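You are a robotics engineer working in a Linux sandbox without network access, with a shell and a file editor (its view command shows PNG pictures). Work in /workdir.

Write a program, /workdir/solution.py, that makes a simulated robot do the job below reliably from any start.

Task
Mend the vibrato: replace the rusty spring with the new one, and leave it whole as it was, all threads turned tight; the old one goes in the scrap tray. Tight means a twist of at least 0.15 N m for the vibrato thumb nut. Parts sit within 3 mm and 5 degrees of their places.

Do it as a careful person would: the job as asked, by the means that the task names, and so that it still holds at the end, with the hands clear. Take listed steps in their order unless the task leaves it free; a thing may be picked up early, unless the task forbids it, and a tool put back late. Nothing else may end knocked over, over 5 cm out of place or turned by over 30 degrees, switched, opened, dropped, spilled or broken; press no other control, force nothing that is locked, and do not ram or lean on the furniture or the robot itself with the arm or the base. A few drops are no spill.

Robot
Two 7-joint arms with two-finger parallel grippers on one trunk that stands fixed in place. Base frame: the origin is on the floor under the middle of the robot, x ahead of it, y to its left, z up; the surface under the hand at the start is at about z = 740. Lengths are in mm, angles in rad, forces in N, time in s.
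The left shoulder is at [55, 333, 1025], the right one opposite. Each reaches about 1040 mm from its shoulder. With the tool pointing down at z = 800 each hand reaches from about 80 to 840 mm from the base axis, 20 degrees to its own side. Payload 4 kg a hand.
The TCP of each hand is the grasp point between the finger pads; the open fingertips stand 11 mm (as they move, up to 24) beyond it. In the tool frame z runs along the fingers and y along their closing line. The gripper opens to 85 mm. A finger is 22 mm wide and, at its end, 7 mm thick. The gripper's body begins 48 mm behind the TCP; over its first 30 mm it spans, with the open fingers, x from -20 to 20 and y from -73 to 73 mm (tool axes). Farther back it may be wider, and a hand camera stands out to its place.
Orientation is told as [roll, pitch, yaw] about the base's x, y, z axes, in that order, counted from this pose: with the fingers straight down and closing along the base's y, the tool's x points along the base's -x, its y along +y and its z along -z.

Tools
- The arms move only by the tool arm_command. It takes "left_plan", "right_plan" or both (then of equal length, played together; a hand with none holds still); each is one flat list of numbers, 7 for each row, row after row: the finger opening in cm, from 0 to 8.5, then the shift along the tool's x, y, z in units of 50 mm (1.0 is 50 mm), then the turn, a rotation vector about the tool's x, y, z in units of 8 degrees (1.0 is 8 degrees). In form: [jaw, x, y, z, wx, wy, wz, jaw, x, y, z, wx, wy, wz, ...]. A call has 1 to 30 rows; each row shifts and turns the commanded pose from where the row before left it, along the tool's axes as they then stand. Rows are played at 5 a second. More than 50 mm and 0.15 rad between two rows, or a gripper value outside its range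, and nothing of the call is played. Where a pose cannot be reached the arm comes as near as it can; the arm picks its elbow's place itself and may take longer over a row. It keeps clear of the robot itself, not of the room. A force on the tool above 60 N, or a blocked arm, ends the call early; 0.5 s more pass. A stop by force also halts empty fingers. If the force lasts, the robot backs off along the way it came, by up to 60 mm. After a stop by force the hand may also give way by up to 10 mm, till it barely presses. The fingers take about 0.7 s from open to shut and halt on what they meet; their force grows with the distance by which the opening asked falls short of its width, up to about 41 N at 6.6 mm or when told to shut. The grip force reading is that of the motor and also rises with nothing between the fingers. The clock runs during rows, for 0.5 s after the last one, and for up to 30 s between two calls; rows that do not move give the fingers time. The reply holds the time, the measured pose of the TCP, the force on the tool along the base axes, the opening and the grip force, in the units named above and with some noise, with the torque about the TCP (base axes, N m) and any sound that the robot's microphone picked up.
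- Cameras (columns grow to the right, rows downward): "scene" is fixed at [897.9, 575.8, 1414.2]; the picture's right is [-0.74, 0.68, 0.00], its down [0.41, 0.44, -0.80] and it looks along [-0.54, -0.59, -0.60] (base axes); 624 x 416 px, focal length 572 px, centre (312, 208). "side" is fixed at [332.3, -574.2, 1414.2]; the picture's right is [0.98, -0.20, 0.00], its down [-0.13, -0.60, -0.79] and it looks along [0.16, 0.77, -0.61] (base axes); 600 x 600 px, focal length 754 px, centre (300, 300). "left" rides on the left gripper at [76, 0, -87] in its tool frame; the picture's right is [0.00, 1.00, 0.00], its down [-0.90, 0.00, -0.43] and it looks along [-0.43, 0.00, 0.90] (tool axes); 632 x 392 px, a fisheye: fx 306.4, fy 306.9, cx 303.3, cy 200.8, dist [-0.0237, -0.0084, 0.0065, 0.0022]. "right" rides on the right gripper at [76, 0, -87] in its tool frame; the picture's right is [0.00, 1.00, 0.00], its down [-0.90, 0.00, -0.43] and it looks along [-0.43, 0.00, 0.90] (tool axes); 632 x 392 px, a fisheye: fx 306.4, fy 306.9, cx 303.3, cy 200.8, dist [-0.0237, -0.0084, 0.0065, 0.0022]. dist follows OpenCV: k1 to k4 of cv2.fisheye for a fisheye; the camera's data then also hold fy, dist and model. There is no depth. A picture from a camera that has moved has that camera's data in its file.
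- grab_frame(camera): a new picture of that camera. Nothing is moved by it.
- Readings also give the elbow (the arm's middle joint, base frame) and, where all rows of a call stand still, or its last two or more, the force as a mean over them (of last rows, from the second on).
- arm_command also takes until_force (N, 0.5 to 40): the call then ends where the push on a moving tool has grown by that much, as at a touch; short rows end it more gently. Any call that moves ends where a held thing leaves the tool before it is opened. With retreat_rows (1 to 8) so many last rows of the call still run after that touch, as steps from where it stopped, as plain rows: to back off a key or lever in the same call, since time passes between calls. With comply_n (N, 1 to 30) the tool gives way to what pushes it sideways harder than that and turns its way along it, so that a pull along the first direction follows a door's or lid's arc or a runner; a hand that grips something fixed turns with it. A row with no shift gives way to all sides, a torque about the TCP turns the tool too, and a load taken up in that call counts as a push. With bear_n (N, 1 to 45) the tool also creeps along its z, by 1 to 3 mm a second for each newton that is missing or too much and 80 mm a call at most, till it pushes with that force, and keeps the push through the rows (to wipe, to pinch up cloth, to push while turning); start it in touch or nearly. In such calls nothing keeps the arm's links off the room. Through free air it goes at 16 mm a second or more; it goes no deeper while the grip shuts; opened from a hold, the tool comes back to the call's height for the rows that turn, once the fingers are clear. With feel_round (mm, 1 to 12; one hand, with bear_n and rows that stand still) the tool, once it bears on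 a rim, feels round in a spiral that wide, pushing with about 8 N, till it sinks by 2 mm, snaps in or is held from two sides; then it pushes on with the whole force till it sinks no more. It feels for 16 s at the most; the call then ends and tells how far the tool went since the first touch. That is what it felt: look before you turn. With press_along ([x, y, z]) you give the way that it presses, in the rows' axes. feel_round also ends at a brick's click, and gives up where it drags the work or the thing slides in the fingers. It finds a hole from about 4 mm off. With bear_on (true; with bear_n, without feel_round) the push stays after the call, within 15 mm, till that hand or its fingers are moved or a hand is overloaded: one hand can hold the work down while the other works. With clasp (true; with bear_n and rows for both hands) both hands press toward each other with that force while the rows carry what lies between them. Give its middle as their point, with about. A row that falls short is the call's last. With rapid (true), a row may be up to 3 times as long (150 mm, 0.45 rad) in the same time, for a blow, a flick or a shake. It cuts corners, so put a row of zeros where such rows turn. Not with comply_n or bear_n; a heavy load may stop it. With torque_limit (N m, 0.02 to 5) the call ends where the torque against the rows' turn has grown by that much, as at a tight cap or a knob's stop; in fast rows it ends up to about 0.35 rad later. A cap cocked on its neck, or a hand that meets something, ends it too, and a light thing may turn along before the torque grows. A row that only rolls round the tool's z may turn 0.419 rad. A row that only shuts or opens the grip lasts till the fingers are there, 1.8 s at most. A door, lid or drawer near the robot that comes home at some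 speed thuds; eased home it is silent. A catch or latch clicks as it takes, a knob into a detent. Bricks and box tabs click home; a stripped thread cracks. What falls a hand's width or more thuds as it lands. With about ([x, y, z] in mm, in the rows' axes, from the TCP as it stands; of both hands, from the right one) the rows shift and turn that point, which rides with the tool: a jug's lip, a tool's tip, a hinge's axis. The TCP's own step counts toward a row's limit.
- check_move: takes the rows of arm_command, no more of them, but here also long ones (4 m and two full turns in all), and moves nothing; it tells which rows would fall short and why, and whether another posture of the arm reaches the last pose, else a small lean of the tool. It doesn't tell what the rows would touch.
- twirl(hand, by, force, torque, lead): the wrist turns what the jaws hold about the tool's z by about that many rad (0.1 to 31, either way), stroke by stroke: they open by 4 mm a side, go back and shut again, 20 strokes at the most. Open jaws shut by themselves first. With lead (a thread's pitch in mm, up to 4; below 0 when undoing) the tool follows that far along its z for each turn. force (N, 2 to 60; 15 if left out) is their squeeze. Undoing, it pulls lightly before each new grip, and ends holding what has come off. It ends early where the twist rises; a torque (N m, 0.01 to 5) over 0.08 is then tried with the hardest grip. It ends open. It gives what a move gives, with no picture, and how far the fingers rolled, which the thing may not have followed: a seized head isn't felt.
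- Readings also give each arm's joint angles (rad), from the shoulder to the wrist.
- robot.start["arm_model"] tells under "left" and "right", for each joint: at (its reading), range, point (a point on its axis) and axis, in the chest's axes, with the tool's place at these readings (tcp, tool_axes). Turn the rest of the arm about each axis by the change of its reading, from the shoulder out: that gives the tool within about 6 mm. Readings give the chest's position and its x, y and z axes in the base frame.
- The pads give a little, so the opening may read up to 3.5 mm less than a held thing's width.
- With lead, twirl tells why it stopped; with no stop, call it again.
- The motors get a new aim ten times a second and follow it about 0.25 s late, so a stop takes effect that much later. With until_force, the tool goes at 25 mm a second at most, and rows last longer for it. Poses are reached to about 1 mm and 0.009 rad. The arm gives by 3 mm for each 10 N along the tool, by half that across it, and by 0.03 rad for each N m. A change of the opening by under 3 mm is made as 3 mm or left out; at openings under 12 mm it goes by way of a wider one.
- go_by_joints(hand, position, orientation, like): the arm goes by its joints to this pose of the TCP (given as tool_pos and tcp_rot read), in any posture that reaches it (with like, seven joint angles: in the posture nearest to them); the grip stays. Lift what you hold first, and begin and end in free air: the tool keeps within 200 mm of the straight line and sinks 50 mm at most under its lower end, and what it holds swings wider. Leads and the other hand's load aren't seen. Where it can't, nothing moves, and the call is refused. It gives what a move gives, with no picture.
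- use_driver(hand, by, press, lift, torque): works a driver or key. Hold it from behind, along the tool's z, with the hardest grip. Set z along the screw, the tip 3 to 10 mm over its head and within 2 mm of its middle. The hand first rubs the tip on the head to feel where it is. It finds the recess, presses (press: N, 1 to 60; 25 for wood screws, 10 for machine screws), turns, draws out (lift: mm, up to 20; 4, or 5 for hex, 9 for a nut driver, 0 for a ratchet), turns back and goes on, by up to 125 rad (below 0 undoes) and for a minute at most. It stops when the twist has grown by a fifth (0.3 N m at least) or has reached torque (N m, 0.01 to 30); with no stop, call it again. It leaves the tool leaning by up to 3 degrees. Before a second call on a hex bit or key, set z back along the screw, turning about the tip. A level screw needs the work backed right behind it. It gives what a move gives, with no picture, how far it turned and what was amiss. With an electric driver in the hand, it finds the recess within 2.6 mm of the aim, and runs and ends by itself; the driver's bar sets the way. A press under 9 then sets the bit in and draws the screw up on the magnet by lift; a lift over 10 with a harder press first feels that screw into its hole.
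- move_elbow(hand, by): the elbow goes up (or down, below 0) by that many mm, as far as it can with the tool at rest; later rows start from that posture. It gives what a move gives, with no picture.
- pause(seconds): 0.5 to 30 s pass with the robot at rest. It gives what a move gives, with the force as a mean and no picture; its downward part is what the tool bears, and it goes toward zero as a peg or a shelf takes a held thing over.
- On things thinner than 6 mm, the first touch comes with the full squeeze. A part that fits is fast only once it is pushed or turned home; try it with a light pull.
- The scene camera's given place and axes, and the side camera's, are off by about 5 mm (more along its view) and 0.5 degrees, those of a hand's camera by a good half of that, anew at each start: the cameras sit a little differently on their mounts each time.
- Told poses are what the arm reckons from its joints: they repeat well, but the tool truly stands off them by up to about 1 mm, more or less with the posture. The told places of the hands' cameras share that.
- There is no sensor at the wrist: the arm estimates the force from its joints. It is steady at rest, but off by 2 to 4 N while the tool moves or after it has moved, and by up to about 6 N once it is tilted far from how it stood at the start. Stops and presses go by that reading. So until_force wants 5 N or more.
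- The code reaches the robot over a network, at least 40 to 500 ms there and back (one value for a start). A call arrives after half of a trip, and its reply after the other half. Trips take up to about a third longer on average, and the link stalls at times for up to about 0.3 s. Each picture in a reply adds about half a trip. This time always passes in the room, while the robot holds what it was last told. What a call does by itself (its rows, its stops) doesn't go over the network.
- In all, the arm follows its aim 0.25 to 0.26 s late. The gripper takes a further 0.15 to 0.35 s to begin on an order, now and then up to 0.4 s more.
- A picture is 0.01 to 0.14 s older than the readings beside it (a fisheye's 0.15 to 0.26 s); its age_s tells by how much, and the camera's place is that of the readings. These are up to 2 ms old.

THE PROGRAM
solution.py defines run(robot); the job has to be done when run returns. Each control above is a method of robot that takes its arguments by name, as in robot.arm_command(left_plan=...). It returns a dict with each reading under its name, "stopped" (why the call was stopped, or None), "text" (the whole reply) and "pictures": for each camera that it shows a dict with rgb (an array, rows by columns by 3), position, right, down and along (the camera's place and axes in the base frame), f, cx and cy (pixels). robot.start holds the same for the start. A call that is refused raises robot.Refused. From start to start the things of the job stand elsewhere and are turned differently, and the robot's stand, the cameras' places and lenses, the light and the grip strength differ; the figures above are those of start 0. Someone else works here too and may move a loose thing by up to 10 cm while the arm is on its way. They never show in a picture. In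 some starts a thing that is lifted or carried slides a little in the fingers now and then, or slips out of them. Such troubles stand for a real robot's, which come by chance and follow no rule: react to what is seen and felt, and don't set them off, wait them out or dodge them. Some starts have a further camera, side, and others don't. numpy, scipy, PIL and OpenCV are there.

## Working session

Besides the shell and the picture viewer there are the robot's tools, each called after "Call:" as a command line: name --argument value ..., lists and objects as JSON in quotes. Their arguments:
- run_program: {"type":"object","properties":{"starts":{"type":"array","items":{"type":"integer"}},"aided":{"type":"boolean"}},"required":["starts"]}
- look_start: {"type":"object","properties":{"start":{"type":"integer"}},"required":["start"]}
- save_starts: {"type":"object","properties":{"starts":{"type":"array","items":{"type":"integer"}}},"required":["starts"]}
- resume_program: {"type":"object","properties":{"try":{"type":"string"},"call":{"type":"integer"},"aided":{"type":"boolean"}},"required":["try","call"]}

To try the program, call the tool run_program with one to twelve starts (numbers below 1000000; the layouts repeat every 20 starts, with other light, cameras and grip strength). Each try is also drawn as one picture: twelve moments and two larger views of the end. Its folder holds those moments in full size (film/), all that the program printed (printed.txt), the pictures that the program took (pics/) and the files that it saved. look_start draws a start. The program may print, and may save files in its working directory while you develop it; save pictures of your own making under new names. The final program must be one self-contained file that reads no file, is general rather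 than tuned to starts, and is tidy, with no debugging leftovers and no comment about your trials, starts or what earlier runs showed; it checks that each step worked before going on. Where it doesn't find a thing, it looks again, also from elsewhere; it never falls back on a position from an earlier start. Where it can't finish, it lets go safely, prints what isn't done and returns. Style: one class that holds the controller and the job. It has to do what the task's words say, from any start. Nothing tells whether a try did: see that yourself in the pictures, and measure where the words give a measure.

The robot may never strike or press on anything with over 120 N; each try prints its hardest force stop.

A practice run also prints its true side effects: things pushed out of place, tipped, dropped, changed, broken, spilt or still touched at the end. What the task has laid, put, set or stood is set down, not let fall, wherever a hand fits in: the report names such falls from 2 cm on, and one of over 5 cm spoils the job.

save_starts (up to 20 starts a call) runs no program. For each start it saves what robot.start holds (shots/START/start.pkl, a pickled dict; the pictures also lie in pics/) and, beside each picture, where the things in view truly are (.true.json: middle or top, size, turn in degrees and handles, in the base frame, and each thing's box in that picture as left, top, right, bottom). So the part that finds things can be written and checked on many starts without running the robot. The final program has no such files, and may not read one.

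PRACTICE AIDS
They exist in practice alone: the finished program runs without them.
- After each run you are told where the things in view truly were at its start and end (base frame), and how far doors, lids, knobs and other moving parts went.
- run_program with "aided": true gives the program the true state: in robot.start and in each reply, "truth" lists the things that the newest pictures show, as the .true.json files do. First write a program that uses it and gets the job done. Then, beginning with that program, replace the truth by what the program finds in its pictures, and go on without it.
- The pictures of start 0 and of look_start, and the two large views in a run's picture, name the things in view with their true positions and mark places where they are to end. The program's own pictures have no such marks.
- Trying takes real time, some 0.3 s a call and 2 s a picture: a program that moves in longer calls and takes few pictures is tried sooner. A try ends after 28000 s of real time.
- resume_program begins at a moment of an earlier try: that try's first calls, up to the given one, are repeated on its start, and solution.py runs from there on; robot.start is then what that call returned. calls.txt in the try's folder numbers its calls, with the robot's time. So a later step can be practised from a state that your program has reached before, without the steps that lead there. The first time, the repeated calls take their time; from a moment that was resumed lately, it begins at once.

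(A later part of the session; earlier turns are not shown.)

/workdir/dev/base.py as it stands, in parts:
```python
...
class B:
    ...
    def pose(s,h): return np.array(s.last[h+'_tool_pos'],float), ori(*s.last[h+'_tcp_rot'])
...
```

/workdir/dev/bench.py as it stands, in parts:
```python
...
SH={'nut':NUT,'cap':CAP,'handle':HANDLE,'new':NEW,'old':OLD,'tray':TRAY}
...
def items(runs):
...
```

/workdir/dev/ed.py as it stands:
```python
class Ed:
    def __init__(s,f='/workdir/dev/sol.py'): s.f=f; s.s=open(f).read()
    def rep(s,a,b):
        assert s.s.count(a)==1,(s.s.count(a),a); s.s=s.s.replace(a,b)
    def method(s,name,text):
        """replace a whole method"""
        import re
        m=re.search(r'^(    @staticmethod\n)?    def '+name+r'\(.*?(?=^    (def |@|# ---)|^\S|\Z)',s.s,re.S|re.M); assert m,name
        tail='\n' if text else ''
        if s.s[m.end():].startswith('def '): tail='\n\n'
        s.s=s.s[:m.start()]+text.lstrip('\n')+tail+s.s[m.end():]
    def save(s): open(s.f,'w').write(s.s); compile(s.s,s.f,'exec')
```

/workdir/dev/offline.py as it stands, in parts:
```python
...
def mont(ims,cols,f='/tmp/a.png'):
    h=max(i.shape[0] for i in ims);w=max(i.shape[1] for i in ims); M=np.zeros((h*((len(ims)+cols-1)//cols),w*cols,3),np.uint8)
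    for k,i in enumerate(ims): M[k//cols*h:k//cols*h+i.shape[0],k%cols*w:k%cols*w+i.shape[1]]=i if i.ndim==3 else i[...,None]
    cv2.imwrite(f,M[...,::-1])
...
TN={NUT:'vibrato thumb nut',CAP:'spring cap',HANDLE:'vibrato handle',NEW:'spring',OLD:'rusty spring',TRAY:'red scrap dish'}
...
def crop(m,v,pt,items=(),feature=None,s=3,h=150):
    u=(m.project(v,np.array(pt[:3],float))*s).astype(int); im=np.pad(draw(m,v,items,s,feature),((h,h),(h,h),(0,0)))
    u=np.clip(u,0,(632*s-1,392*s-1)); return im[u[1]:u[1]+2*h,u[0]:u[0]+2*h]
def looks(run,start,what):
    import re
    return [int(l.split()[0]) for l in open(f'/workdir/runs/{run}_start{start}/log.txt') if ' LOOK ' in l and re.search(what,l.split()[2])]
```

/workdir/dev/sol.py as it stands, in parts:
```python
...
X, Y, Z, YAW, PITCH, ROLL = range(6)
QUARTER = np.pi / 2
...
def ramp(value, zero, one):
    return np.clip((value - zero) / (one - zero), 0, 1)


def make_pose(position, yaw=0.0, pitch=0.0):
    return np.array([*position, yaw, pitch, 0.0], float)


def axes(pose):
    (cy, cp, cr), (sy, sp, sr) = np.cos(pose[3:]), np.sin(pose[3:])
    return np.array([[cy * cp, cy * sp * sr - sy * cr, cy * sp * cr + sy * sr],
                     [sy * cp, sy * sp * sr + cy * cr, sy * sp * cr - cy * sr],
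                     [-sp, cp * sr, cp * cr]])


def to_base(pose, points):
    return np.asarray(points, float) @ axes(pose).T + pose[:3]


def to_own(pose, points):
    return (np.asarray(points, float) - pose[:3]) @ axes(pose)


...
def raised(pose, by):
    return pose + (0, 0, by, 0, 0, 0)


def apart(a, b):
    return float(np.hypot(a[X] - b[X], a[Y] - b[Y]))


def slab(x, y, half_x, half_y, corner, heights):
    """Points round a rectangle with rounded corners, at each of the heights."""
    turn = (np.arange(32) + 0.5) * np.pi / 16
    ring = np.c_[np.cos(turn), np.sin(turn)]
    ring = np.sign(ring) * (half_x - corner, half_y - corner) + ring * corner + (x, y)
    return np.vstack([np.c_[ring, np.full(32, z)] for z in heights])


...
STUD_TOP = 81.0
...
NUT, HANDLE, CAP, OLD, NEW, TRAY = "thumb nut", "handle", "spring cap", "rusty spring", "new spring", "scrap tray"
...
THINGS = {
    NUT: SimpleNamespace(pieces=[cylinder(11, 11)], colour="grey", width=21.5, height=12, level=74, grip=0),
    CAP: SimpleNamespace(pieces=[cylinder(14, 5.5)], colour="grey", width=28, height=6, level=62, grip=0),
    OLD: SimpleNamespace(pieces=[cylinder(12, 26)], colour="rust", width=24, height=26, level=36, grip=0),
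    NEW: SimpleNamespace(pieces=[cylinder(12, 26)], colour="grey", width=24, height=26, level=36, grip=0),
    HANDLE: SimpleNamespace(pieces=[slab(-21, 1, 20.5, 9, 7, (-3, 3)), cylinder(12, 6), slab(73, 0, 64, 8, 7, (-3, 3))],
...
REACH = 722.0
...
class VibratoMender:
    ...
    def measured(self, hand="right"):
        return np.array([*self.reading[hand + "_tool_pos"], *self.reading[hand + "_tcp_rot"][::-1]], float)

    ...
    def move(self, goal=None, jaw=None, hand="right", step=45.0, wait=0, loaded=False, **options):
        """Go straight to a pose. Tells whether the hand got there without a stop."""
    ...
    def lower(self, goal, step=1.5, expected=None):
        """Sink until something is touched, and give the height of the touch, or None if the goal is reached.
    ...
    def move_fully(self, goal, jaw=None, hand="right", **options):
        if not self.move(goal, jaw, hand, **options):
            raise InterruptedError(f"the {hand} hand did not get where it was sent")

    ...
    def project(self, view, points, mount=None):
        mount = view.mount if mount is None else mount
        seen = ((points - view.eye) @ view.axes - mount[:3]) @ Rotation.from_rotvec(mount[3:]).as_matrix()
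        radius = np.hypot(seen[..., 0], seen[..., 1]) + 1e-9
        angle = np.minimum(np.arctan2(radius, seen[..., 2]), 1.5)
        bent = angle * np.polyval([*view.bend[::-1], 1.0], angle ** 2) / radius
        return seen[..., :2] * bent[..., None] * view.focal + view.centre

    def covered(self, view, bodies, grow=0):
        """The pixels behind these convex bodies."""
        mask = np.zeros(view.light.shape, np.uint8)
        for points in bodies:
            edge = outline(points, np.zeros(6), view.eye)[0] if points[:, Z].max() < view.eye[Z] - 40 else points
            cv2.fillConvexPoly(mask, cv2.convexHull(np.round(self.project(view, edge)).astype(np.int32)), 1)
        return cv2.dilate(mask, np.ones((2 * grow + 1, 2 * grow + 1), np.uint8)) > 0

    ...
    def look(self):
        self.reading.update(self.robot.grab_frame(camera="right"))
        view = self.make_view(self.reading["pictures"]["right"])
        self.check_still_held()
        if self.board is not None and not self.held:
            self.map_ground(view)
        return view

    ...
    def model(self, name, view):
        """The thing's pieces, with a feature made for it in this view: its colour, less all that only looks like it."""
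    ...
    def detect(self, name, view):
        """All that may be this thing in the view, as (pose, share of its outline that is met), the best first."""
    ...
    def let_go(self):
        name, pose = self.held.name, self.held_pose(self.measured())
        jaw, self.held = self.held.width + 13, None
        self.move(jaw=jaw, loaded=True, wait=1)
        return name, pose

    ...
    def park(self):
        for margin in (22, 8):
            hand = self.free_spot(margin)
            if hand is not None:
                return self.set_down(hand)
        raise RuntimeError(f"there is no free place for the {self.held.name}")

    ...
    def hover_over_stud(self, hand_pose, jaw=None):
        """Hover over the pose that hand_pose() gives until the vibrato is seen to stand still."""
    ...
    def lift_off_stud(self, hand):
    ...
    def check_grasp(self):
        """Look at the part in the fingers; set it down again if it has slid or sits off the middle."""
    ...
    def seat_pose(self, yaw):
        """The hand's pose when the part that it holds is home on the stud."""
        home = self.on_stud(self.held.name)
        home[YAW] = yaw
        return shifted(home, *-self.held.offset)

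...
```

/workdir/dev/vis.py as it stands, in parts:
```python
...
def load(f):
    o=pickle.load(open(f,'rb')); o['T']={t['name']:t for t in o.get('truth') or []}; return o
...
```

```bash
cd /workdir/dev; cp sol.py sol_014.py; python3 - <<'E'
from ed import Ed
e=Ed()
e.rep('''LEFT_STANDBY = (400, 430, 1100)
LEFT_POSTURE = [-1.2, 0.7, -1.6, 1.6, 0.6, 1.6, 1.2]
''','''# Where each hand waits: position, yaw and the arm's joint angles.
STANDBY = {"left": ([400, 430, 1100], QUARTER, [-1.2, 0.7, -1.6, 1.6, 0.6, 1.6, 1.2]),
           "right": ([400, -200, 1100], 0.0, [-0.1, 0.25, -0.6, 1.5, 0.15, 1.5, 2.6])}
''')
e.method('left_hand_away','''
    def left_hand_away(self):
        if self.rest is not None:
            self.move(raised(self.aim["left"], -8), hand="left")
            self.move(self.aim["left"] + np.r_[axes(self.rest) @ (45, 0, 0), 0, 0, 0], hand="left")
            self.move(self.aim["left"] + np.r_[axes(self.rest) @ (40, 0, 120), 0, 0, 0], hand="left")
            self.rest = None
''')
e.rep('''    # ------------------------------------------------------ what stands where
''','''    def stand_by(self, hand, jaw):
        """Bring an arm into a posture that leaves its joints room for the work."""
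        position, yaw, posture = STANDBY[hand]
        for shift in ((0, 0, 0), (-50, 0, 60), (40, 0, 80)):
            place = np.add(position, shift).tolist()
            self.move(make_pose(place, self.aim[hand][YAW]), jaw, hand)
            try:
                self.reading.update(self.robot.go_by_joints(hand=hand, position=place, orientation=[0, 0, yaw],
                                                            like=posture))
            except self.robot.Refused:
                continue
            self.aim[hand] = self.measured(hand)
            return

    # ------------------------------------------------------ what stands where
''')
e.rep('''        self.left_hand_away()
        for position in (None,''','''        self.stand_by("left", 0)
        self.stand_by("right", 85)
        for position in (None,''')
e.rep('''    def move(self, goal=None, jaw=None, hand="right", step=45.0, wait=0, loaded=False, **options):
        """Go straight to a pose. Tells whether the hand got there without a stop."""
        start = self.aim[hand]
        goal = start if goal is None else np.array(goal, float)
        self.jaw[hand] = self.jaw[hand] if jaw is None else jaw
        rows = self.rows(start, goal, self.jaw[hand], step) + [[self.jaw[hand] / 10, 0, 0, 0, 0, 0, 0]] * wait
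''','''    def move(self, goal=None, jaw=None, hand="right", step=45.0, wait=0, loaded=False, via=(), **options):
        """Go straight to a pose. Tells whether the hand got there without a stop."""
        start = self.aim[hand]
        goal = start if goal is None else np.array(goal, float)
        self.jaw[hand] = self.jaw[hand] if jaw is None else jaw
        path = [start, *via] + [goal] * (1 + wait)
        rows = [row for a, b in zip(path, path[1:]) for row in self.rows(a, b, self.jaw[hand], step)]
''')
e.method('put_on','''
    def feel_way_home(self, home):
        """Lower the held part to its seat. Where it stands on an edge, tap the likeliest places round about."""
        span = np.arange(-4, 4.1, 0.2)
        places = np.stack(np.meshgrid(span, span), axis=-1) + home[:2]
        odds = (1 + np.square(places - home[:2]).sum(axis=-1) / 3) ** -2.5
        play, hand = 0.5 if self.held.name == NEW else 0.9, home.copy()
        level = self.lower(raised(hand, -5), expected=home[Z])
        for _ in range(45):
            if level is None or level < home[Z] + 1.8:
                return level is not None
            odds *= 1 - 0.9 * np.exp(-np.square((places - self.measured()[:2]) / play).sum(axis=-1))
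            last, hand = hand, make_pose((*places.reshape(-1, 2)[odds.argmax()], level - 2), home[YAW])
            over = [make_pose((*pose[:2], level + 1.5), home[YAW]) for pose in (last, last, hand, hand)]
            self.move(hand, via=over, wait=1, loaded=True)
            if self.measured()[Z] < level - 1:
                hand[Z] = home[Z]
                level = self.lower(raised(hand, -5), expected=home[Z])
        return False

    def put_on(self):
        """Slip the held part over the stud and let go of it once it is home."""
        self.check_grasp()
        name = self.held.name
        home = self.hover_over_stud(lambda: self.seat_pose(self.site[YAW]))
        self.move_fully(raised(home, STUD_TOP - THINGS[name].level + 3), step=4)
        seated = self.feel_way_home(home)
        hand = make_pose((*self.aim["right"][:2], home[Z]), home[YAW])
        if not seated:
            self.lift_off_stud(hand)
            self.park()
            raise InterruptedError(f"the {name} would not go home")
        self.stack.append(self.let_go()[0])
        self.move_fully(raised(hand, STUD_TOP - THINGS[name].level + 11))
''')
e.save()
E
cat > t20.py <<'E'
from offline import *
import sys
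run,start=sys.argv[1],int(sys.argv[2]); ims=[]
for k in map(int,sys.argv[3:]):
    m,v=look(run,start,k); t=v.T.get(TN[NUT])
    if not t: print(k,'no nut');continue
    m.model(NUT,v); f=m.detect(NUT,v)
    print(k,t['centre'],t['yaw'],t['tilt'],'eye',v.eye,[(np.round(p[:3],1),np.round(np.degrees(p[3:5])),round(s,2)) for p,s in f])
    ims+=[crop(m,v,t['centre'],[],None,4,110),crop(m,v,t['centre'],[(THINGS[NUT].pieces,p) for p,s in f],NUT,4,110)]
mont(ims,6)
E
grep -n -E 'LOOK|!!' ../runs/014_start58/log.txt | sed -E 's/(new|cap|handle|old|vib|tray)\[[^]]*\] y-?[0-9]+ t[0-9]+ ?//g' | cut -c1-130 | sed -n 8,60p
```

```text
105:!! InterruptedError bring the thumb nut slipped out of the fingers
107:83 LOOK look<look_at<find nut[294, -39, 763] y-179 t90 
113:87 LOOK look<pick_up<fetch nut[294, -39, 763] y-179 t90 
131:100 LOOK look<look_at<find nut[273, -79, 759] y-67 t180 
137:104 LOOK look<pick_up<fetch nut[273, -79, 759] y-67 t180 
155:117 LOOK look<look_at<find nut[291, -31, 763] y91 t90 
158:119 LOOK look<look_at<find nut[291, -31, 763] y91 t90 
162:122 LOOK look<look_at<find nut[291, -31, 763] y91 t90 
165:124 LOOK look<look_at<find nut[291, -31, 763] y91 t90 
168:126 LOOK look<look_at<find nut[291, -31, 763] y91 t90 
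171:128 LOOK look<look_at<find nut[291, -31, 763] y91 t90 
176:131 LOOK look<pick_up<fetch nut[291, -31, 763] y91 t90 
178:!! InterruptedError bring the thumb nut is not where it was a moment ago
181:134 LOOK look<look_at<find nut[291, -31, 763] y91 t90 
185:137 LOOK look<look_at<find nut[291, -31, 763] y91 t90 
188:139 LOOK look<look_at<find nut[291, -31, 763] y91 t90 
191:141 LOOK look<look_at<find nut[291, -31, 763] y91 t90 
194:143 LOOK look<look_at<find nut[291, -31, 763] y91 t90 
197:145 LOOK look<look_at<find nut[291, -31, 763] y91 t90 
200:147 LOOK look<look_at<find nut[291, -31, 763] y91 t90 
203:149 LOOK look<look_at<find nut[291, -31, 763] y91 t90 
206:151 LOOK look<look_at<find nut[291, -31, 763] y91 t90 
209:153 LOOK look<look_at<find nut[291, -31, 763] y91 t90 
212:155 LOOK look<look_at<find nut[291, -31, 763] y91 t90 
215:157 LOOK look<look_at<find nut[291, -31, 763] y91 t90 
218:159 LOOK look<look_at<find nut[291, -31, 763] y91 t90 
221:161 LOOK look<look_at<find nut[291, -31, 763] y91 t90 
224:163 LOOK look<look_at<find nut[291, -31, 763] y91 t90 
227:165 LOOK look<look_at<find nut[291, -31, 763] y91 t90 
230:167 LOOK look<look_at<find nut[291, -31, 763] y91 t90 
233:169 LOOK look<look_at<find nut[291, -31, 763] y91 t90 
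236:171 LOOK look<look_at<find nut[291, -31, 763] y91 t90 
239:173 LOOK look<look_at<find nut[291, -31, 763] y91 t90 
242:175 LOOK look<look_at<find nut[291, -31, 763] y91 t90 
245:177 LOOK look<look_at<find nut[291, -31, 763] y91 t90 
248:179 LOOK look<look_at<find nut[291, -31, 763] y91 t90 
253:182 LOOK look<pick_up<fetch nut[291, -31, 763] y91 t90 
255:!! InterruptedError bring the thumb nut is not where it was a moment ago
258:185 LOOK look<look_at<find nut[291, -31, 763] y91 t90 
261:187 LOOK look<look_at<find nut[291, -31, 763] y91 t90 
264:189 LOOK look<look_at<find nut[291, -31, 763] y91 t90 
267:191 LOOK look<look_at<find nut[291, -31, 763] y91 t90 
270:193 LOOK look<look_at<find nut[291, -31, 763] y91 t90 
273:195 LOOK look<look_at<find nut[291, -31, 763] y91 t90 
276:197 LOOK look<look_at<find nut[291, -31, 763] y91 t90 
279:199 LOOK look<look_at<find nut[291, -31, 763] y91 t90 
282:201 LOOK look<look_at<find nut[291, -31, 763] y91 t90 
285:203 LOOK look<look_at<find nut[291, -31, 763] y91 t90 
288:205 LOOK look<look_at<find nut[291, -31, 763] y91 t90 
291:207 LOOK look<look_at<find nut[291, -31, 763] y91 t90 
294:209 LOOK look<look_at<find nut[291, -31, 763] y91 t90 
297:211 LOOK look<look_at<find nut[291, -31, 763] y91 t90 
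300:213 LOOK look<look_at<find nut[291, -31, 763] y91 t90 
```

```bash
cd /workdir/dev; export OMP_NUM_THREADS=1; python3 t20.py 014 58 83 87 100 104 117 119 122 124 126
```

```text
83 [294.0, -39.0, 763.0] -179.0 90 eye [237.5 -47.4 964.5] [(array([292.6, -39.2, 763.3]), array([90., 90.]), np.float32(0.56)), (array([156.9, 135.7, 750.3]), array([86., 90.]), np.float32(0.41)), (array([ 160.3, -243.4,  750.3]), array([91., 90.]), np.float32(0.41))]
87 [294.0, -39.0, 763.0] -179.0 90 eye [292.1 -54.  930.4] [(array([293.5, -38.6, 763.3]), array([91., 90.]), np.float32(0.6))]
100 [273.0, -79.0, 759.0] -67.0 180 eye [230.  -78.5 964.3] [(array([271.8, -78.6, 758.6]), array([0., 0.]), np.float32(1.0))]
104 [273.0, -79.0, 759.0] -67.0 180 eye [277.  -96.7 921.5] [(array([272. , -78.5, 758.6]), array([0., 0.]), np.float32(1.0))]
117 [291.0, -31.0, 763.0] 91.0 90 eye [244.7 -30.3 964. ] [(array([ 163.6, -225.3,  750.3]), array([ 4., 90.]), np.float32(0.66)), (array([162.8, 192.2, 750.3]), array([-10.,  90.]), np.float32(0.56))]
119 [291.0, -31.0, 763.0] 91.0 90 eye [ 117.4 -223.5  964.8] []
122 [291.0, -31.0, 763.0] 91.0 90 eye [ 291.1  -76.4 1028.8] [(array([ 552. , -155. ,  745.6]), array([0., 0.]), np.float32(0.71))]
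124 [291.0, -31.0, 763.0] 91.0 90 eye [ 552.2 -200.2  963.2] []
126 [291.0, -31.0, 763.0] 91.0 90 eye [ 291.1   16.2 1030.2] [(array([ 550. , -159. ,  745.6]), array([0., 0.]), np.float32(0.71)), (array([414.3,  75.7, 788.6]), array([0., 0.]), np.float32(0.66)), (array([289.6, -30.8, 763.3]), array([ 2., 90.]), np.float32(0.44))]
```

View /tmp/a.png

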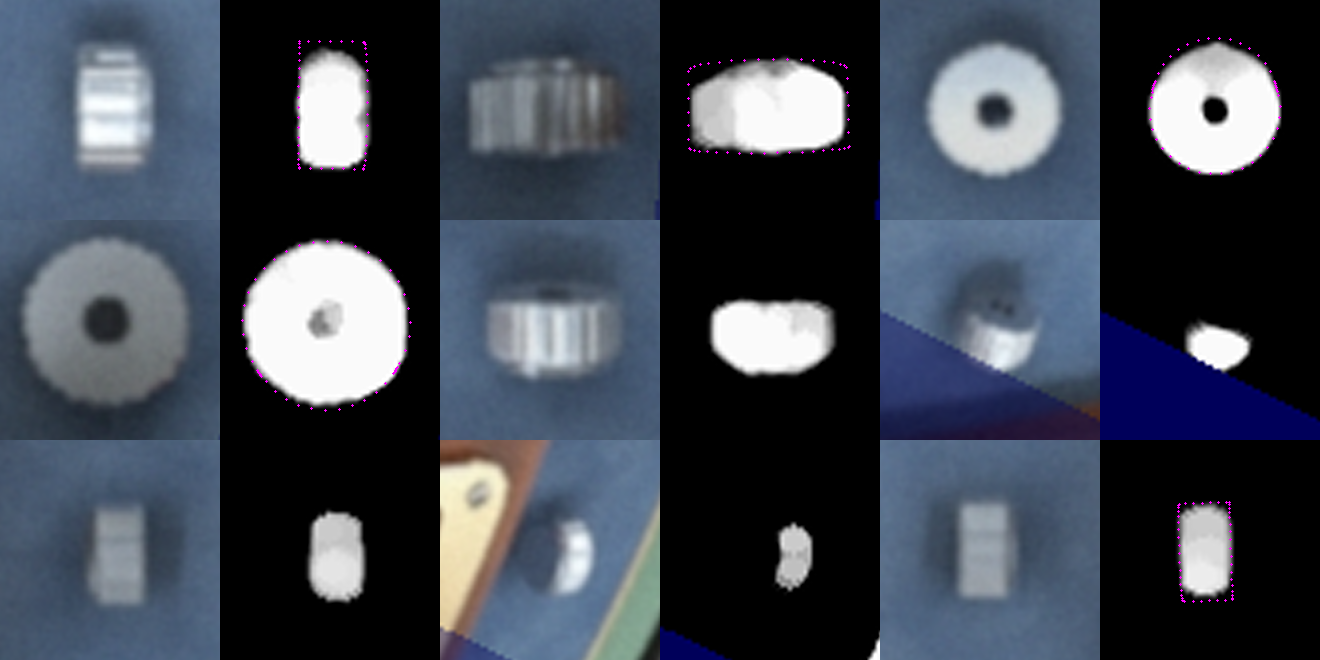

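```bash
cd /workdir/dev; export OMP_NUM_THREADS=1; cat bench.py; python3 - <<'E'
from ed import Ed
e=Ed()
e.rep('''        if name in (NUT, CAP) and not lying:
            points[:, Z] = np.maximum(points[:, Z], points[:, Z].max() - 2)
''','''        if name == NUT and lying:
            points = slab(0, 0, 5, 10, 3, (8.5,))
        elif name in (NUT, CAP):
            points[:, Z] = np.maximum(points[:, Z], points[:, Z].max() - 2)
''')
e.rep('''            if not (on_board or near_ground[cell][0]):
                continue
''','''            if not (on_board or near_ground[cell][0]) or seen[X] < NEAREST:
                continue
''')
e.rep('''REACH = 722.0
''','''NEAREST, REACH = 190.0, 722.0
''')
e.rep('''            taken = any(apart(pose, self.loose[other]) < 8 for other in self.loose.keys() - {name, TRAY})
            in_sight = ~view.hidden[self.covered(view, [to_base(pose, piece) for piece in thing.pieces])]
            if share > 0.4 and in_sight.sum() > 0.75 * len(in_sight) and (name == TRAY or not taken):
                found.append((pose, share))
''','''            shape = self.covered(view, [to_base(pose, piece) for piece in thing.pieces])
            if share > 0.4 and view.hidden[shape].sum() < 0.25 * shape.sum() and taken[shape].sum() < 0.5 * shape.sum():
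                found.append((pose, share))
''')
e.rep('''        found = []
        for contour''','''        taken = self.covered(view, [to_base(pose, THINGS[other].pieces[0]) for other, pose in self.loose.items()
                                    if other != name and THINGS[other].colour == thing.colour])
        found = []
        for contour''')
e.save()
E
cat > t21.py <<'E'
from offline import *
import sys,re
part={'nut':NUT,'cap':CAP,'new':NEW,'old':OLD,'handle':HANDLE}[sys.argv[1]]; run,start=sys.argv[2],int(sys.argv[3])
ks=looks(run,start,'.'); lo,hi=int(sys.argv[4]),int(sys.argv[5])
for k in ks:
    if not lo<=k<=hi: continue
    m,v=look(run,start,k); t=v.T.get(TN[part])
    if m.board is None or m.held: continue
    f=m.detect(part,v); c=t and np.array(t['centre'])
    u=t and m.project(v,c)
    vis=t and 0<u[0]<632 and 0<u[1]<392 and not v.hidden[int(u[1]),int(u[0])]
    print(k,'off %3.0f h %3.0f'%(apart(v.eye,c),v.eye[2]-c[2]) if vis else '  not in sight',' '.join(('OK[%.1f p%.0f %.2f]'%(apart(p,c),np.degrees(p[4]),s) if t and apart(p,c)<8 else 'x[%.0f %.0f %.0f p%.0f %.2f]'%(*p[:3],np.degrees(p[4]),s)) for p,s in f))
E
python3 t21.py nut 014 58 80 230
```

```text
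"""bench.py parts runs... : detect + close fit against truth over saved looks"""
from offline import *
import re,os,multiprocessing as mp
SH={'nut':NUT,'cap':CAP,'handle':HANDLE,'new':NEW,'old':OLD,'tray':TRAY}
def truth_pose(name,t):
    p=make_pose(t['centre'],np.radians(t['yaw']))
    if name==HANDLE: p[YAW]+=np.pi; p=shifted(p,-48)
    return p
def items(runs):
    out=[]
    for r in runs:
        for d in sorted(glob.glob(f'/workdir/runs/{r}_start*')):
            s=int(d.split('start')[1]); seen=set()
            if not os.path.exists(d+'/log.txt'): continue
            prev=''
            for l in open(d+'/log.txt'):
                if ' LOOK ' in l:
                    what=l.split()[2]
                    if 'survey' in what or 'take_stock' in what or 'find_vib' in what: continue
                    if prev not in seen: seen.add(prev); out.append((r,s,int(l.split()[0]),what))
                elif re.match(r'\d+ t',l):
                    g=re.search(r'\[(\S+) (\S+) (\S+) \| (\S+)',l); prev=tuple(round(float(x)/8) for x in g.groups())
    return out
def one(a):
    (r,s,k,what),parts=a; m,v=look(r,s,k); res=[]
    for p in parts:
        name=SH[p]; t=v.T.get(TN[name])
        if name in m.stack or (m.held and m.held.name==name): continue
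        close=name in m.loose and 'pick_up' in what and apart(shifted(m.loose[name],THINGS[name].grip),m.measured())<25
        if not('find' in what or close): continue
        tp=t and truth_pose(name,t); vis=False
        if t:
            cov=m.covered(v,[to_base(tp,q) for q in THINGS[name].pieces]); u=m.project(v,to_base(tp,np.vstack(THINGS[name].pieces)))
            vis=cov.any() and v.hidden[cov].mean()<0.1 and (u>2).all() and (u<(629,389)).all()
        if close and t:
            f,sh=m.fit_resting(name,m.model(name,v),m.loose[name],v); res.append((p,'close',r,s,k,apart(f,tp),sh,0,t['tilt'])); continue
        fs=m.detect(name,v); good=[(apart(f,tp),sh) for f,sh in fs if t and apart(f,tp)<8]; bad=[(f,sh) for f,sh in fs if not t or apart(f,tp)>=8]
        if vis: res.append((p,'near' if apart(shifted(tp,THINGS[name].grip),shifted(m.measured(),-30))<40 else 'far',r,s,k,*(good[0] if good else (np.nan,0)),apart(tp,v.eye),t['tilt']))
        for f,sh in bad: res.append((p,'false',r,s,k,0,sh,f[:3].round(),0))
    return res
if __name__=='__main__':
    parts=sys.argv[1].split(','); cv2.setNumThreads(1)
    with mp.Pool(2) as P: R=sum(P.map(one,[(i,parts) for i in items(sys.argv[2:])],chunksize=4),[])
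    pickle.dump(R,open('/tmp/bench.pkl','wb'))
    for p in parts:
        for kind in('close','near','far'):
            x=[r for r in R if r[:2]==(p,kind)]
            if not x: continue
            e=np.array([r[5] for r in x]); sh=np.array([r[6] for r in x])
            print(p,kind,'n',len(x),'miss',int(np.isnan(e).sum()),'low',int((sh<.55).sum()),'err med/90/max',np.nanpercentile(e,[50,90,100]),'share 10/50',np.percentile(sh,[10,50]),
                  'worst',[(r[2],r[3],r[4],round(float(r[6]),2)) for r in sorted(x,key=lambda r:r[6])[:5] if r[6]<.6])
        x=sorted([r for r in R if r[:2]==(p,'false')],key=lambda r:-r[6])
        print(p,'false',len(x),'>.55:',sum(r[6]>.55 for r in x),[(r[2],r[3],r[4],round(float(r[6]),2),r[7].tolist()) for r in x[:4]])
83 off  57 h 202 OK[2.8 p90 0.98] x[334 -52 793 p90 0.79]
87 off  15 h 167 OK[1.0 p90 0.81]
100 off  43 h 205 OK[1.3 p0 1.00] x[335 -76 793 p90 0.65]
104 off  18 h 162 OK[1.1 p0 1.00] x[589 166 746 p0 0.63]
117 off  46 h 201 OK[2.1 p90 0.79] x[334 -44 793 p90 0.72]
119 off 259 h 202 OK[5.1 p90 1.00]
122 off  45 h 266 OK[1.2 p90 0.91] x[369 -61 799 p90 0.58]
124 off 311 h 200 OK[3.9 p90 0.68]
126 off  47 h 267 OK[2.5 p90 1.00] x[409 71 793 p90 0.83]
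128 off  49 h 202 OK[4.4 p90 0.44]
131   not in sight 
134   not in sight 
137 off 283 h 266 OK[3.6 p90 0.85]
139 off 312 h 266 
141 off 161 h 276 OK[4.0 p90 0.85]
143 off 306 h 201 OK[3.8 p90 0.54]
145 off 270 h 276 OK[3.5 p90 0.87]
147 off 220 h 276 OK[0.7 p90 0.71]
149 off  53 h 277 OK[1.2 p90 0.62] x[408 78 793 p90 0.60]
151   not in sight 
153   not in sight 
155 off 129 h 276 OK[1.3 p90 0.85] x[412 -65 799 p90 0.65]
157   not in sight 
159   not in sight 
161   not in sight 
163 off 104 h 277 OK[2.4 p90 0.74]
165 off 319 h 277 OK[3.8 p90 0.90]
167 off 115 h 276 OK[3.5 p90 0.73] x[339 -82 799 p90 0.67] x[365 -65 799 p90 0.55]
169   not in sight 
171   not in sight x[645 222 750 p90 0.44]
173   not in sight 
175   not in sight x[626 220 750 p90 0.67]
177 off 114 h 277 x[358 72 793 p90 0.84] OK[3.2 p90 0.83] x[403 79 793 p90 0.42]
179 off 112 h 202 OK[3.7 p90 0.98] x[407 96 793 p90 0.44]
182   not in sight 
185   not in sight 
187 off 139 h 266 OK[3.1 p90 1.00]
189 off  53 h 201 x[333 -45 793 p90 0.73] OK[2.3 p90 0.71]
191 off 201 h 265 OK[2.4 p90 0.91]
193   not in sight x[211 -576 750 p90 0.55]
195 off 159 h 276 OK[3.7 p90 0.98]
197 off 306 h 200 OK[3.9 p90 0.78]
199 off 270 h 276 OK[2.7 p90 0.77]
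201 off 219 h 277 OK[0.2 p90 0.69]
203 off  53 h 276 OK[0.7 p90 0.92] x[411 73 793 p90 0.58]
205 off  48 h 202 x[342 -63 793 p90 0.81] OK[0.9 p90 0.79]
207   not in sight 
209 off 129 h 276 OK[1.1 p90 0.96] x[412 -65 799 p90 0.80]
211 off 177 h 200 OK[1.4 p90 0.70]
213   not in sight 
215   not in sight x[619 193 750 p90 0.73]
217   not in sight 
219 off 104 h 277 OK[3.2 p90 0.92]
221 off 318 h 276 OK[4.7 p90 0.77]
223 off 115 h 277 OK[2.7 p90 0.85] x[341 -81 799 p90 0.79]
225   not in sight x[626 221 750 p90 0.58]
227   not in sight 
229   not in sight 
```

```bash
cd /workdir/dev; export OMP_NUM_THREADS=1; cat > t22.py <<'E'
from offline import *
import sys
part={'nut':NUT,'cap':CAP,'new':NEW,'old':OLD,'handle':HANDLE}[sys.argv[1]]; ims=[]
for a in sys.argv[2:]:
    run,start,k,*i=a.split(':'); m,v=look(run,int(start),int(k)); f=m.detect(part,v)
    for j in (map(int,i) if i else range(len(f))):
        p,s=f[j]
        ims+=[crop(m,v,p,[],None,3,110),crop(m,v,p,[(THINGS[part].pieces,p)],part,3,110)]
mont(ims,6)
E
python3 t22.py nut 014:58:83 014:58:126 014:58:128 014:58:177:0 014:58:209:1 014:58:215 014:58:104:1 014:58:189
```

```text
(no output)
```

View /tmp/a.png

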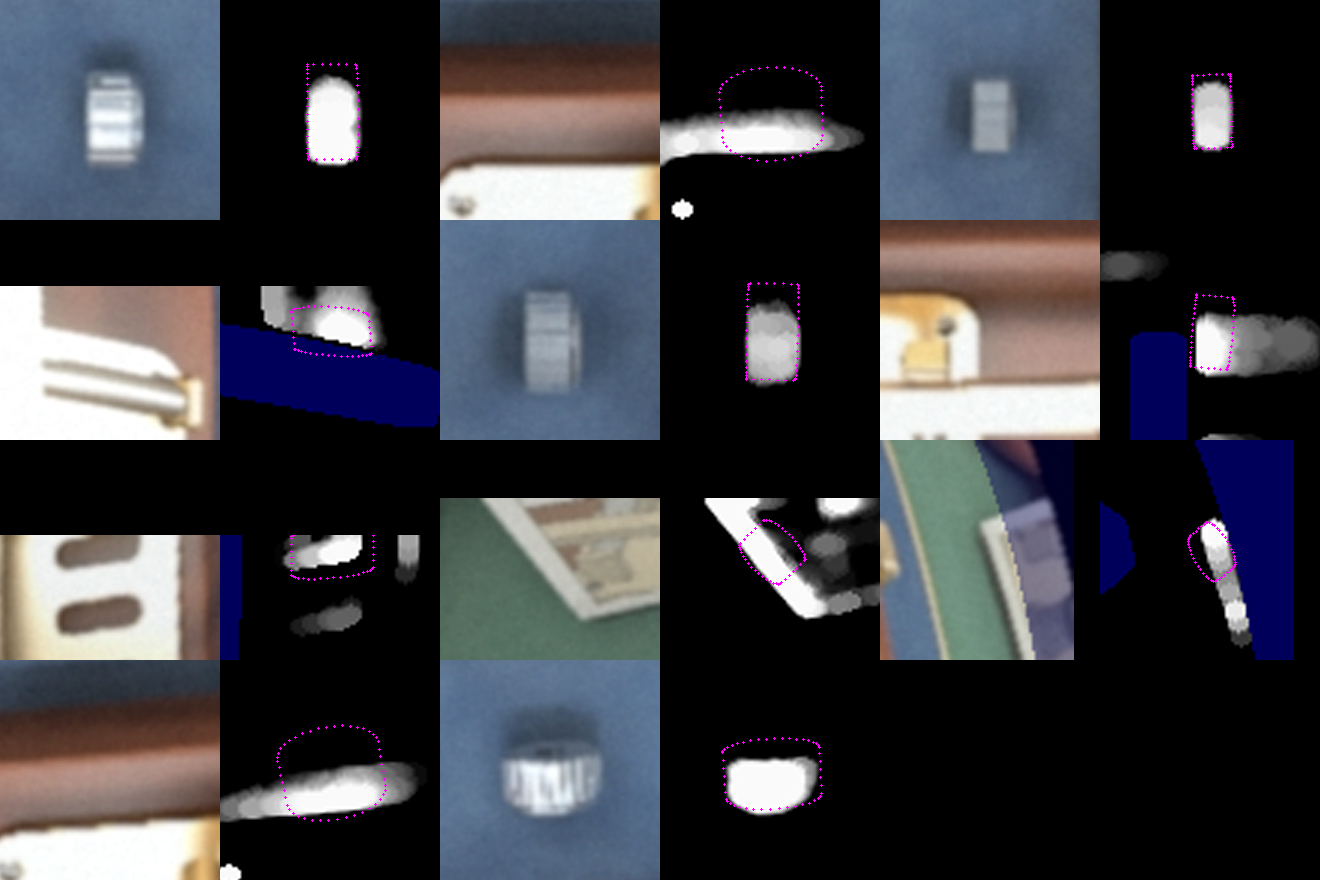

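```bash
cd /workdir/dev; export OMP_NUM_THREADS=1; python3 - <<'E'
from ed import Ed
e=Ed()
e.rep("points = slab(0, 0, 5, 10, 3, (8.5,))","points = slab(0, 0, 5, 9.5, 3, (6.0,))")
e.rep('''        inside = view.features[name][self.covered(view, [to_base(level, piece) for piece in THINGS[name].pieces]
                                                  if name == HANDLE else [to_base(level, points)])]
        inside = inside[np.isfinite(inside)]
        return make_pose(level[:3], level[YAW], pose[PITCH]), share * ramp(inside.sum() / (len(inside) + 10), 40, 70)
''','''        bodies = [to_base(level, piece) for piece in (THINGS[name].pieces if name == HANDLE else [points])]
        inside, rim, around = (self.covered(view, bodies, grow) & np.isfinite(view.features[name]) for grow in (0, 3, 6))
        inside, around = (view.features[name][mask].sum() / (mask.sum() + 10) for mask in (inside, around & ~rim))
        contrast = inside - 1.5 * around if name in (NUT, CAP) else inside
        return make_pose(level[:3], level[YAW], pose[PITCH]), share * ramp(contrast, 40, 70)
''')
e.save()
E
time python3 bench.py nut,cap,new 012 014 | cut -c1-420
```

```text
nut close n 23 miss 0 low 5 err med/90/max [  1.68 166.33 292.61] share 10/50 [0. 1.] worst [('014', 58, 131, 0.0), ('014', 58, 182, 0.0), ('014', 58, 240, 0.0), ('014', 58, 358, 0.0), ('014', 42, 112, 0.46)]
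nut near n 29 miss 0 low 0 err med/90/max [1.28 2.81 3.07] share 10/50 [0.68 1.  ] worst [('014', 42, 108, 0.56), ('014', 42, 115, 0.58)]
nut far n 120 miss 9 low 10 err med/90/max [1.7  4.01 7.29] share 10/50 [0.72 1.  ] worst [('012', 1, 135, 0.0), ('012', 11, 241, 0.0), ('012', 12, 160, 0.0), ('012', 12, 171, 0.0), ('012', 12, 174, 0.0)]
nut false 48 >.55: 21 [('012', 12, 146, 0.98, [334.0, -184.0, 764.0]), ('014', 59, 211, 0.9, [773.0, 173.0, 746.0]), ('012', 6, 152, 0.88, [443.0, 53.0, 794.0]), ('012', 7, 281, 0.83, [443.0, -11.0, 800.0])]
cap close n 27 miss 0 low 3 err med/90/max [ 1.26 24.44 97.47] share 10/50 [0.53 1.  ] worst [('014', 51, 155, 0.0), ('014', 55, 155, 0.0), ('014', 57, 160, 0.0)]
cap near n 45 miss 0 low 0 err med/90/max [0.94 1.91 3.07] share 10/50 [1. 1.] worst []
cap far n 62 miss 2 low 2 err med/90/max [1.36 2.75 5.9 ] share 10/50 [0.88 1.  ] worst [('012', 3, 147, 0.0), ('012', 7, 154, 0.0)]
cap false 20 >.55: 14 [('012', 7, 190, 1.0, [495.0, -112.0, 756.0]), ('014', 47, 135, 1.0, [532.0, -173.0, 756.0]), ('012', 3, 201, 0.9, [445.0, -59.0, 756.0]), ('012', 6, 155, 0.79, [597.0, -84.0, 756.0])]
new close n 34 miss 0 low 4 err med/90/max [ 1.19 12.06 63.33] share 10/50 [0.19 0.96] worst [('012', 12, 199, 0.0), ('012', 8, 145, 0.0), ('014', 42, 188, 0.0), ('014', 47, 133, 0.0)]
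new near n 60 miss 4 low 4 err med/90/max [1.54 2.27 3.09] share 10/50 [0.69 0.92] worst [('012', 12, 153, 0.0), ('014', 58, 137, 0.0), ('014', 58, 145, 0.0), ('014', 58, 246, 0.0)]
new far n 65 miss 16 low 16 err med/90/max [1.54 2.41 5.66] share 10/50 [0.   0.81] worst [('012', 12, 130, 0.0), ('012', 12, 163, 0.0), ('012', 6, 143, 0.0), ('014', 45, 124, 0.0), ('014', 45, 132, 0.0)]
new false 45 >.55: 28 [('014', 58, 187, 0.9, [278.0, -32.0, 765.0]), ('012', 6, 152, 0.83, [436.0, 60.0, 795.0]), ('012', 3, 147, 0.83, [273.0, 114.0, 765.0]), ('014', 45, 132, 0.81, [528.0, -181.0, 766.0])]
real	1m5.444s
user	2m0.302s
sys	0m8.913s
```

```bash
cd /workdir/dev; export OMP_NUM_THREADS=1; cat > t23.py <<'E'
from offline import *
import sys
from bench import SH,truth_pose
R=pickle.load(open('/tmp/bench.pkl','rb')); part=sys.argv[1]; n=int(sys.argv[2]); ims=[]; name=SH[part]
x=sorted([r for r in R if r[:2]==(part,'false')],key=lambda r:-r[6])[:n]
for r in x:
    m,v=look(*r[2:5]); m.model(name,v); print(r[2:5],round(float(r[6]),2),r[7],np.round(to_own(m.site,r[7])))
    ims+=[crop(m,v,r[7],[],None,3,100),crop(m,v,r[7],[],name,3,100)]
x=sorted([r for r in R if r[0]==part and r[1] in('near',)],key=lambda r:r[6])[:int(sys.argv[3])]
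for r in x:
    m,v=look(*r[2:5]); m.model(name,v); c=v.T[TN[name]]['centre']; print('true',r[2:5],round(float(r[6]),2))
    ims+=[crop(m,v,c,[],None,3,100),crop(m,v,c,[],name,3,100)]
mont(ims,8)
E
python3 t23.py nut 16 4
```

```text
('012', 12, 146) 0.98 [ 334. -184.  764.] [-190.   84.   11.]
('014', 59, 211) 0.9 [773. 173. 746.] [  69. -253.   -7.]
('012', 6, 152) 0.88 [443.  53. 794.] [-54.  26.  41.]
('012', 7, 281) 0.83 [443. -11. 800.] [-64. -23.  47.]
('012', 7, 296) 0.82 [464. -22. 800.] [-75. -44.  47.]
('012', 7, 254) 0.82 [444. -13. 800.] [-66. -24.  47.]
('012', 6, 191) 0.81 [688. 168. 746.] [  62. -218.   -7.]
('012', 7, 307) 0.81 [444. -11. 800.] [-64. -24.  47.]
('012', 7, 281) 0.74 [462. -12. 800.] [-65. -42.  47.]
('012', 12, 187) 0.71 [ 331. -146.  764.] [-152.   87.   11.]
('012', 9, 128) 0.7 [ 233. -198.  751.] [-157.  186.   -2.]
('012', 7, 320) 0.66 [434. 124. 794.] [ 71. -13.  41.]
('014', 58, 167) 0.66 [366. -64. 799.] [-70.   4.  46.]
('012', 9, 156) 0.66 [309. -30. 759.] [ 11. 111.   6.]
('014', 58, 237) 0.65 [588. 100. 750.] [  94. -218.   -3.]
('014', 58, 177) 0.63 [360.  73. 793.] [67. 10. 40.]
true ('014', 42, 108) 0.56
true ('014', 42, 115) 0.58
true ('014', 58, 128) 0.63
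true ('014', 59, 229) 0.7
```

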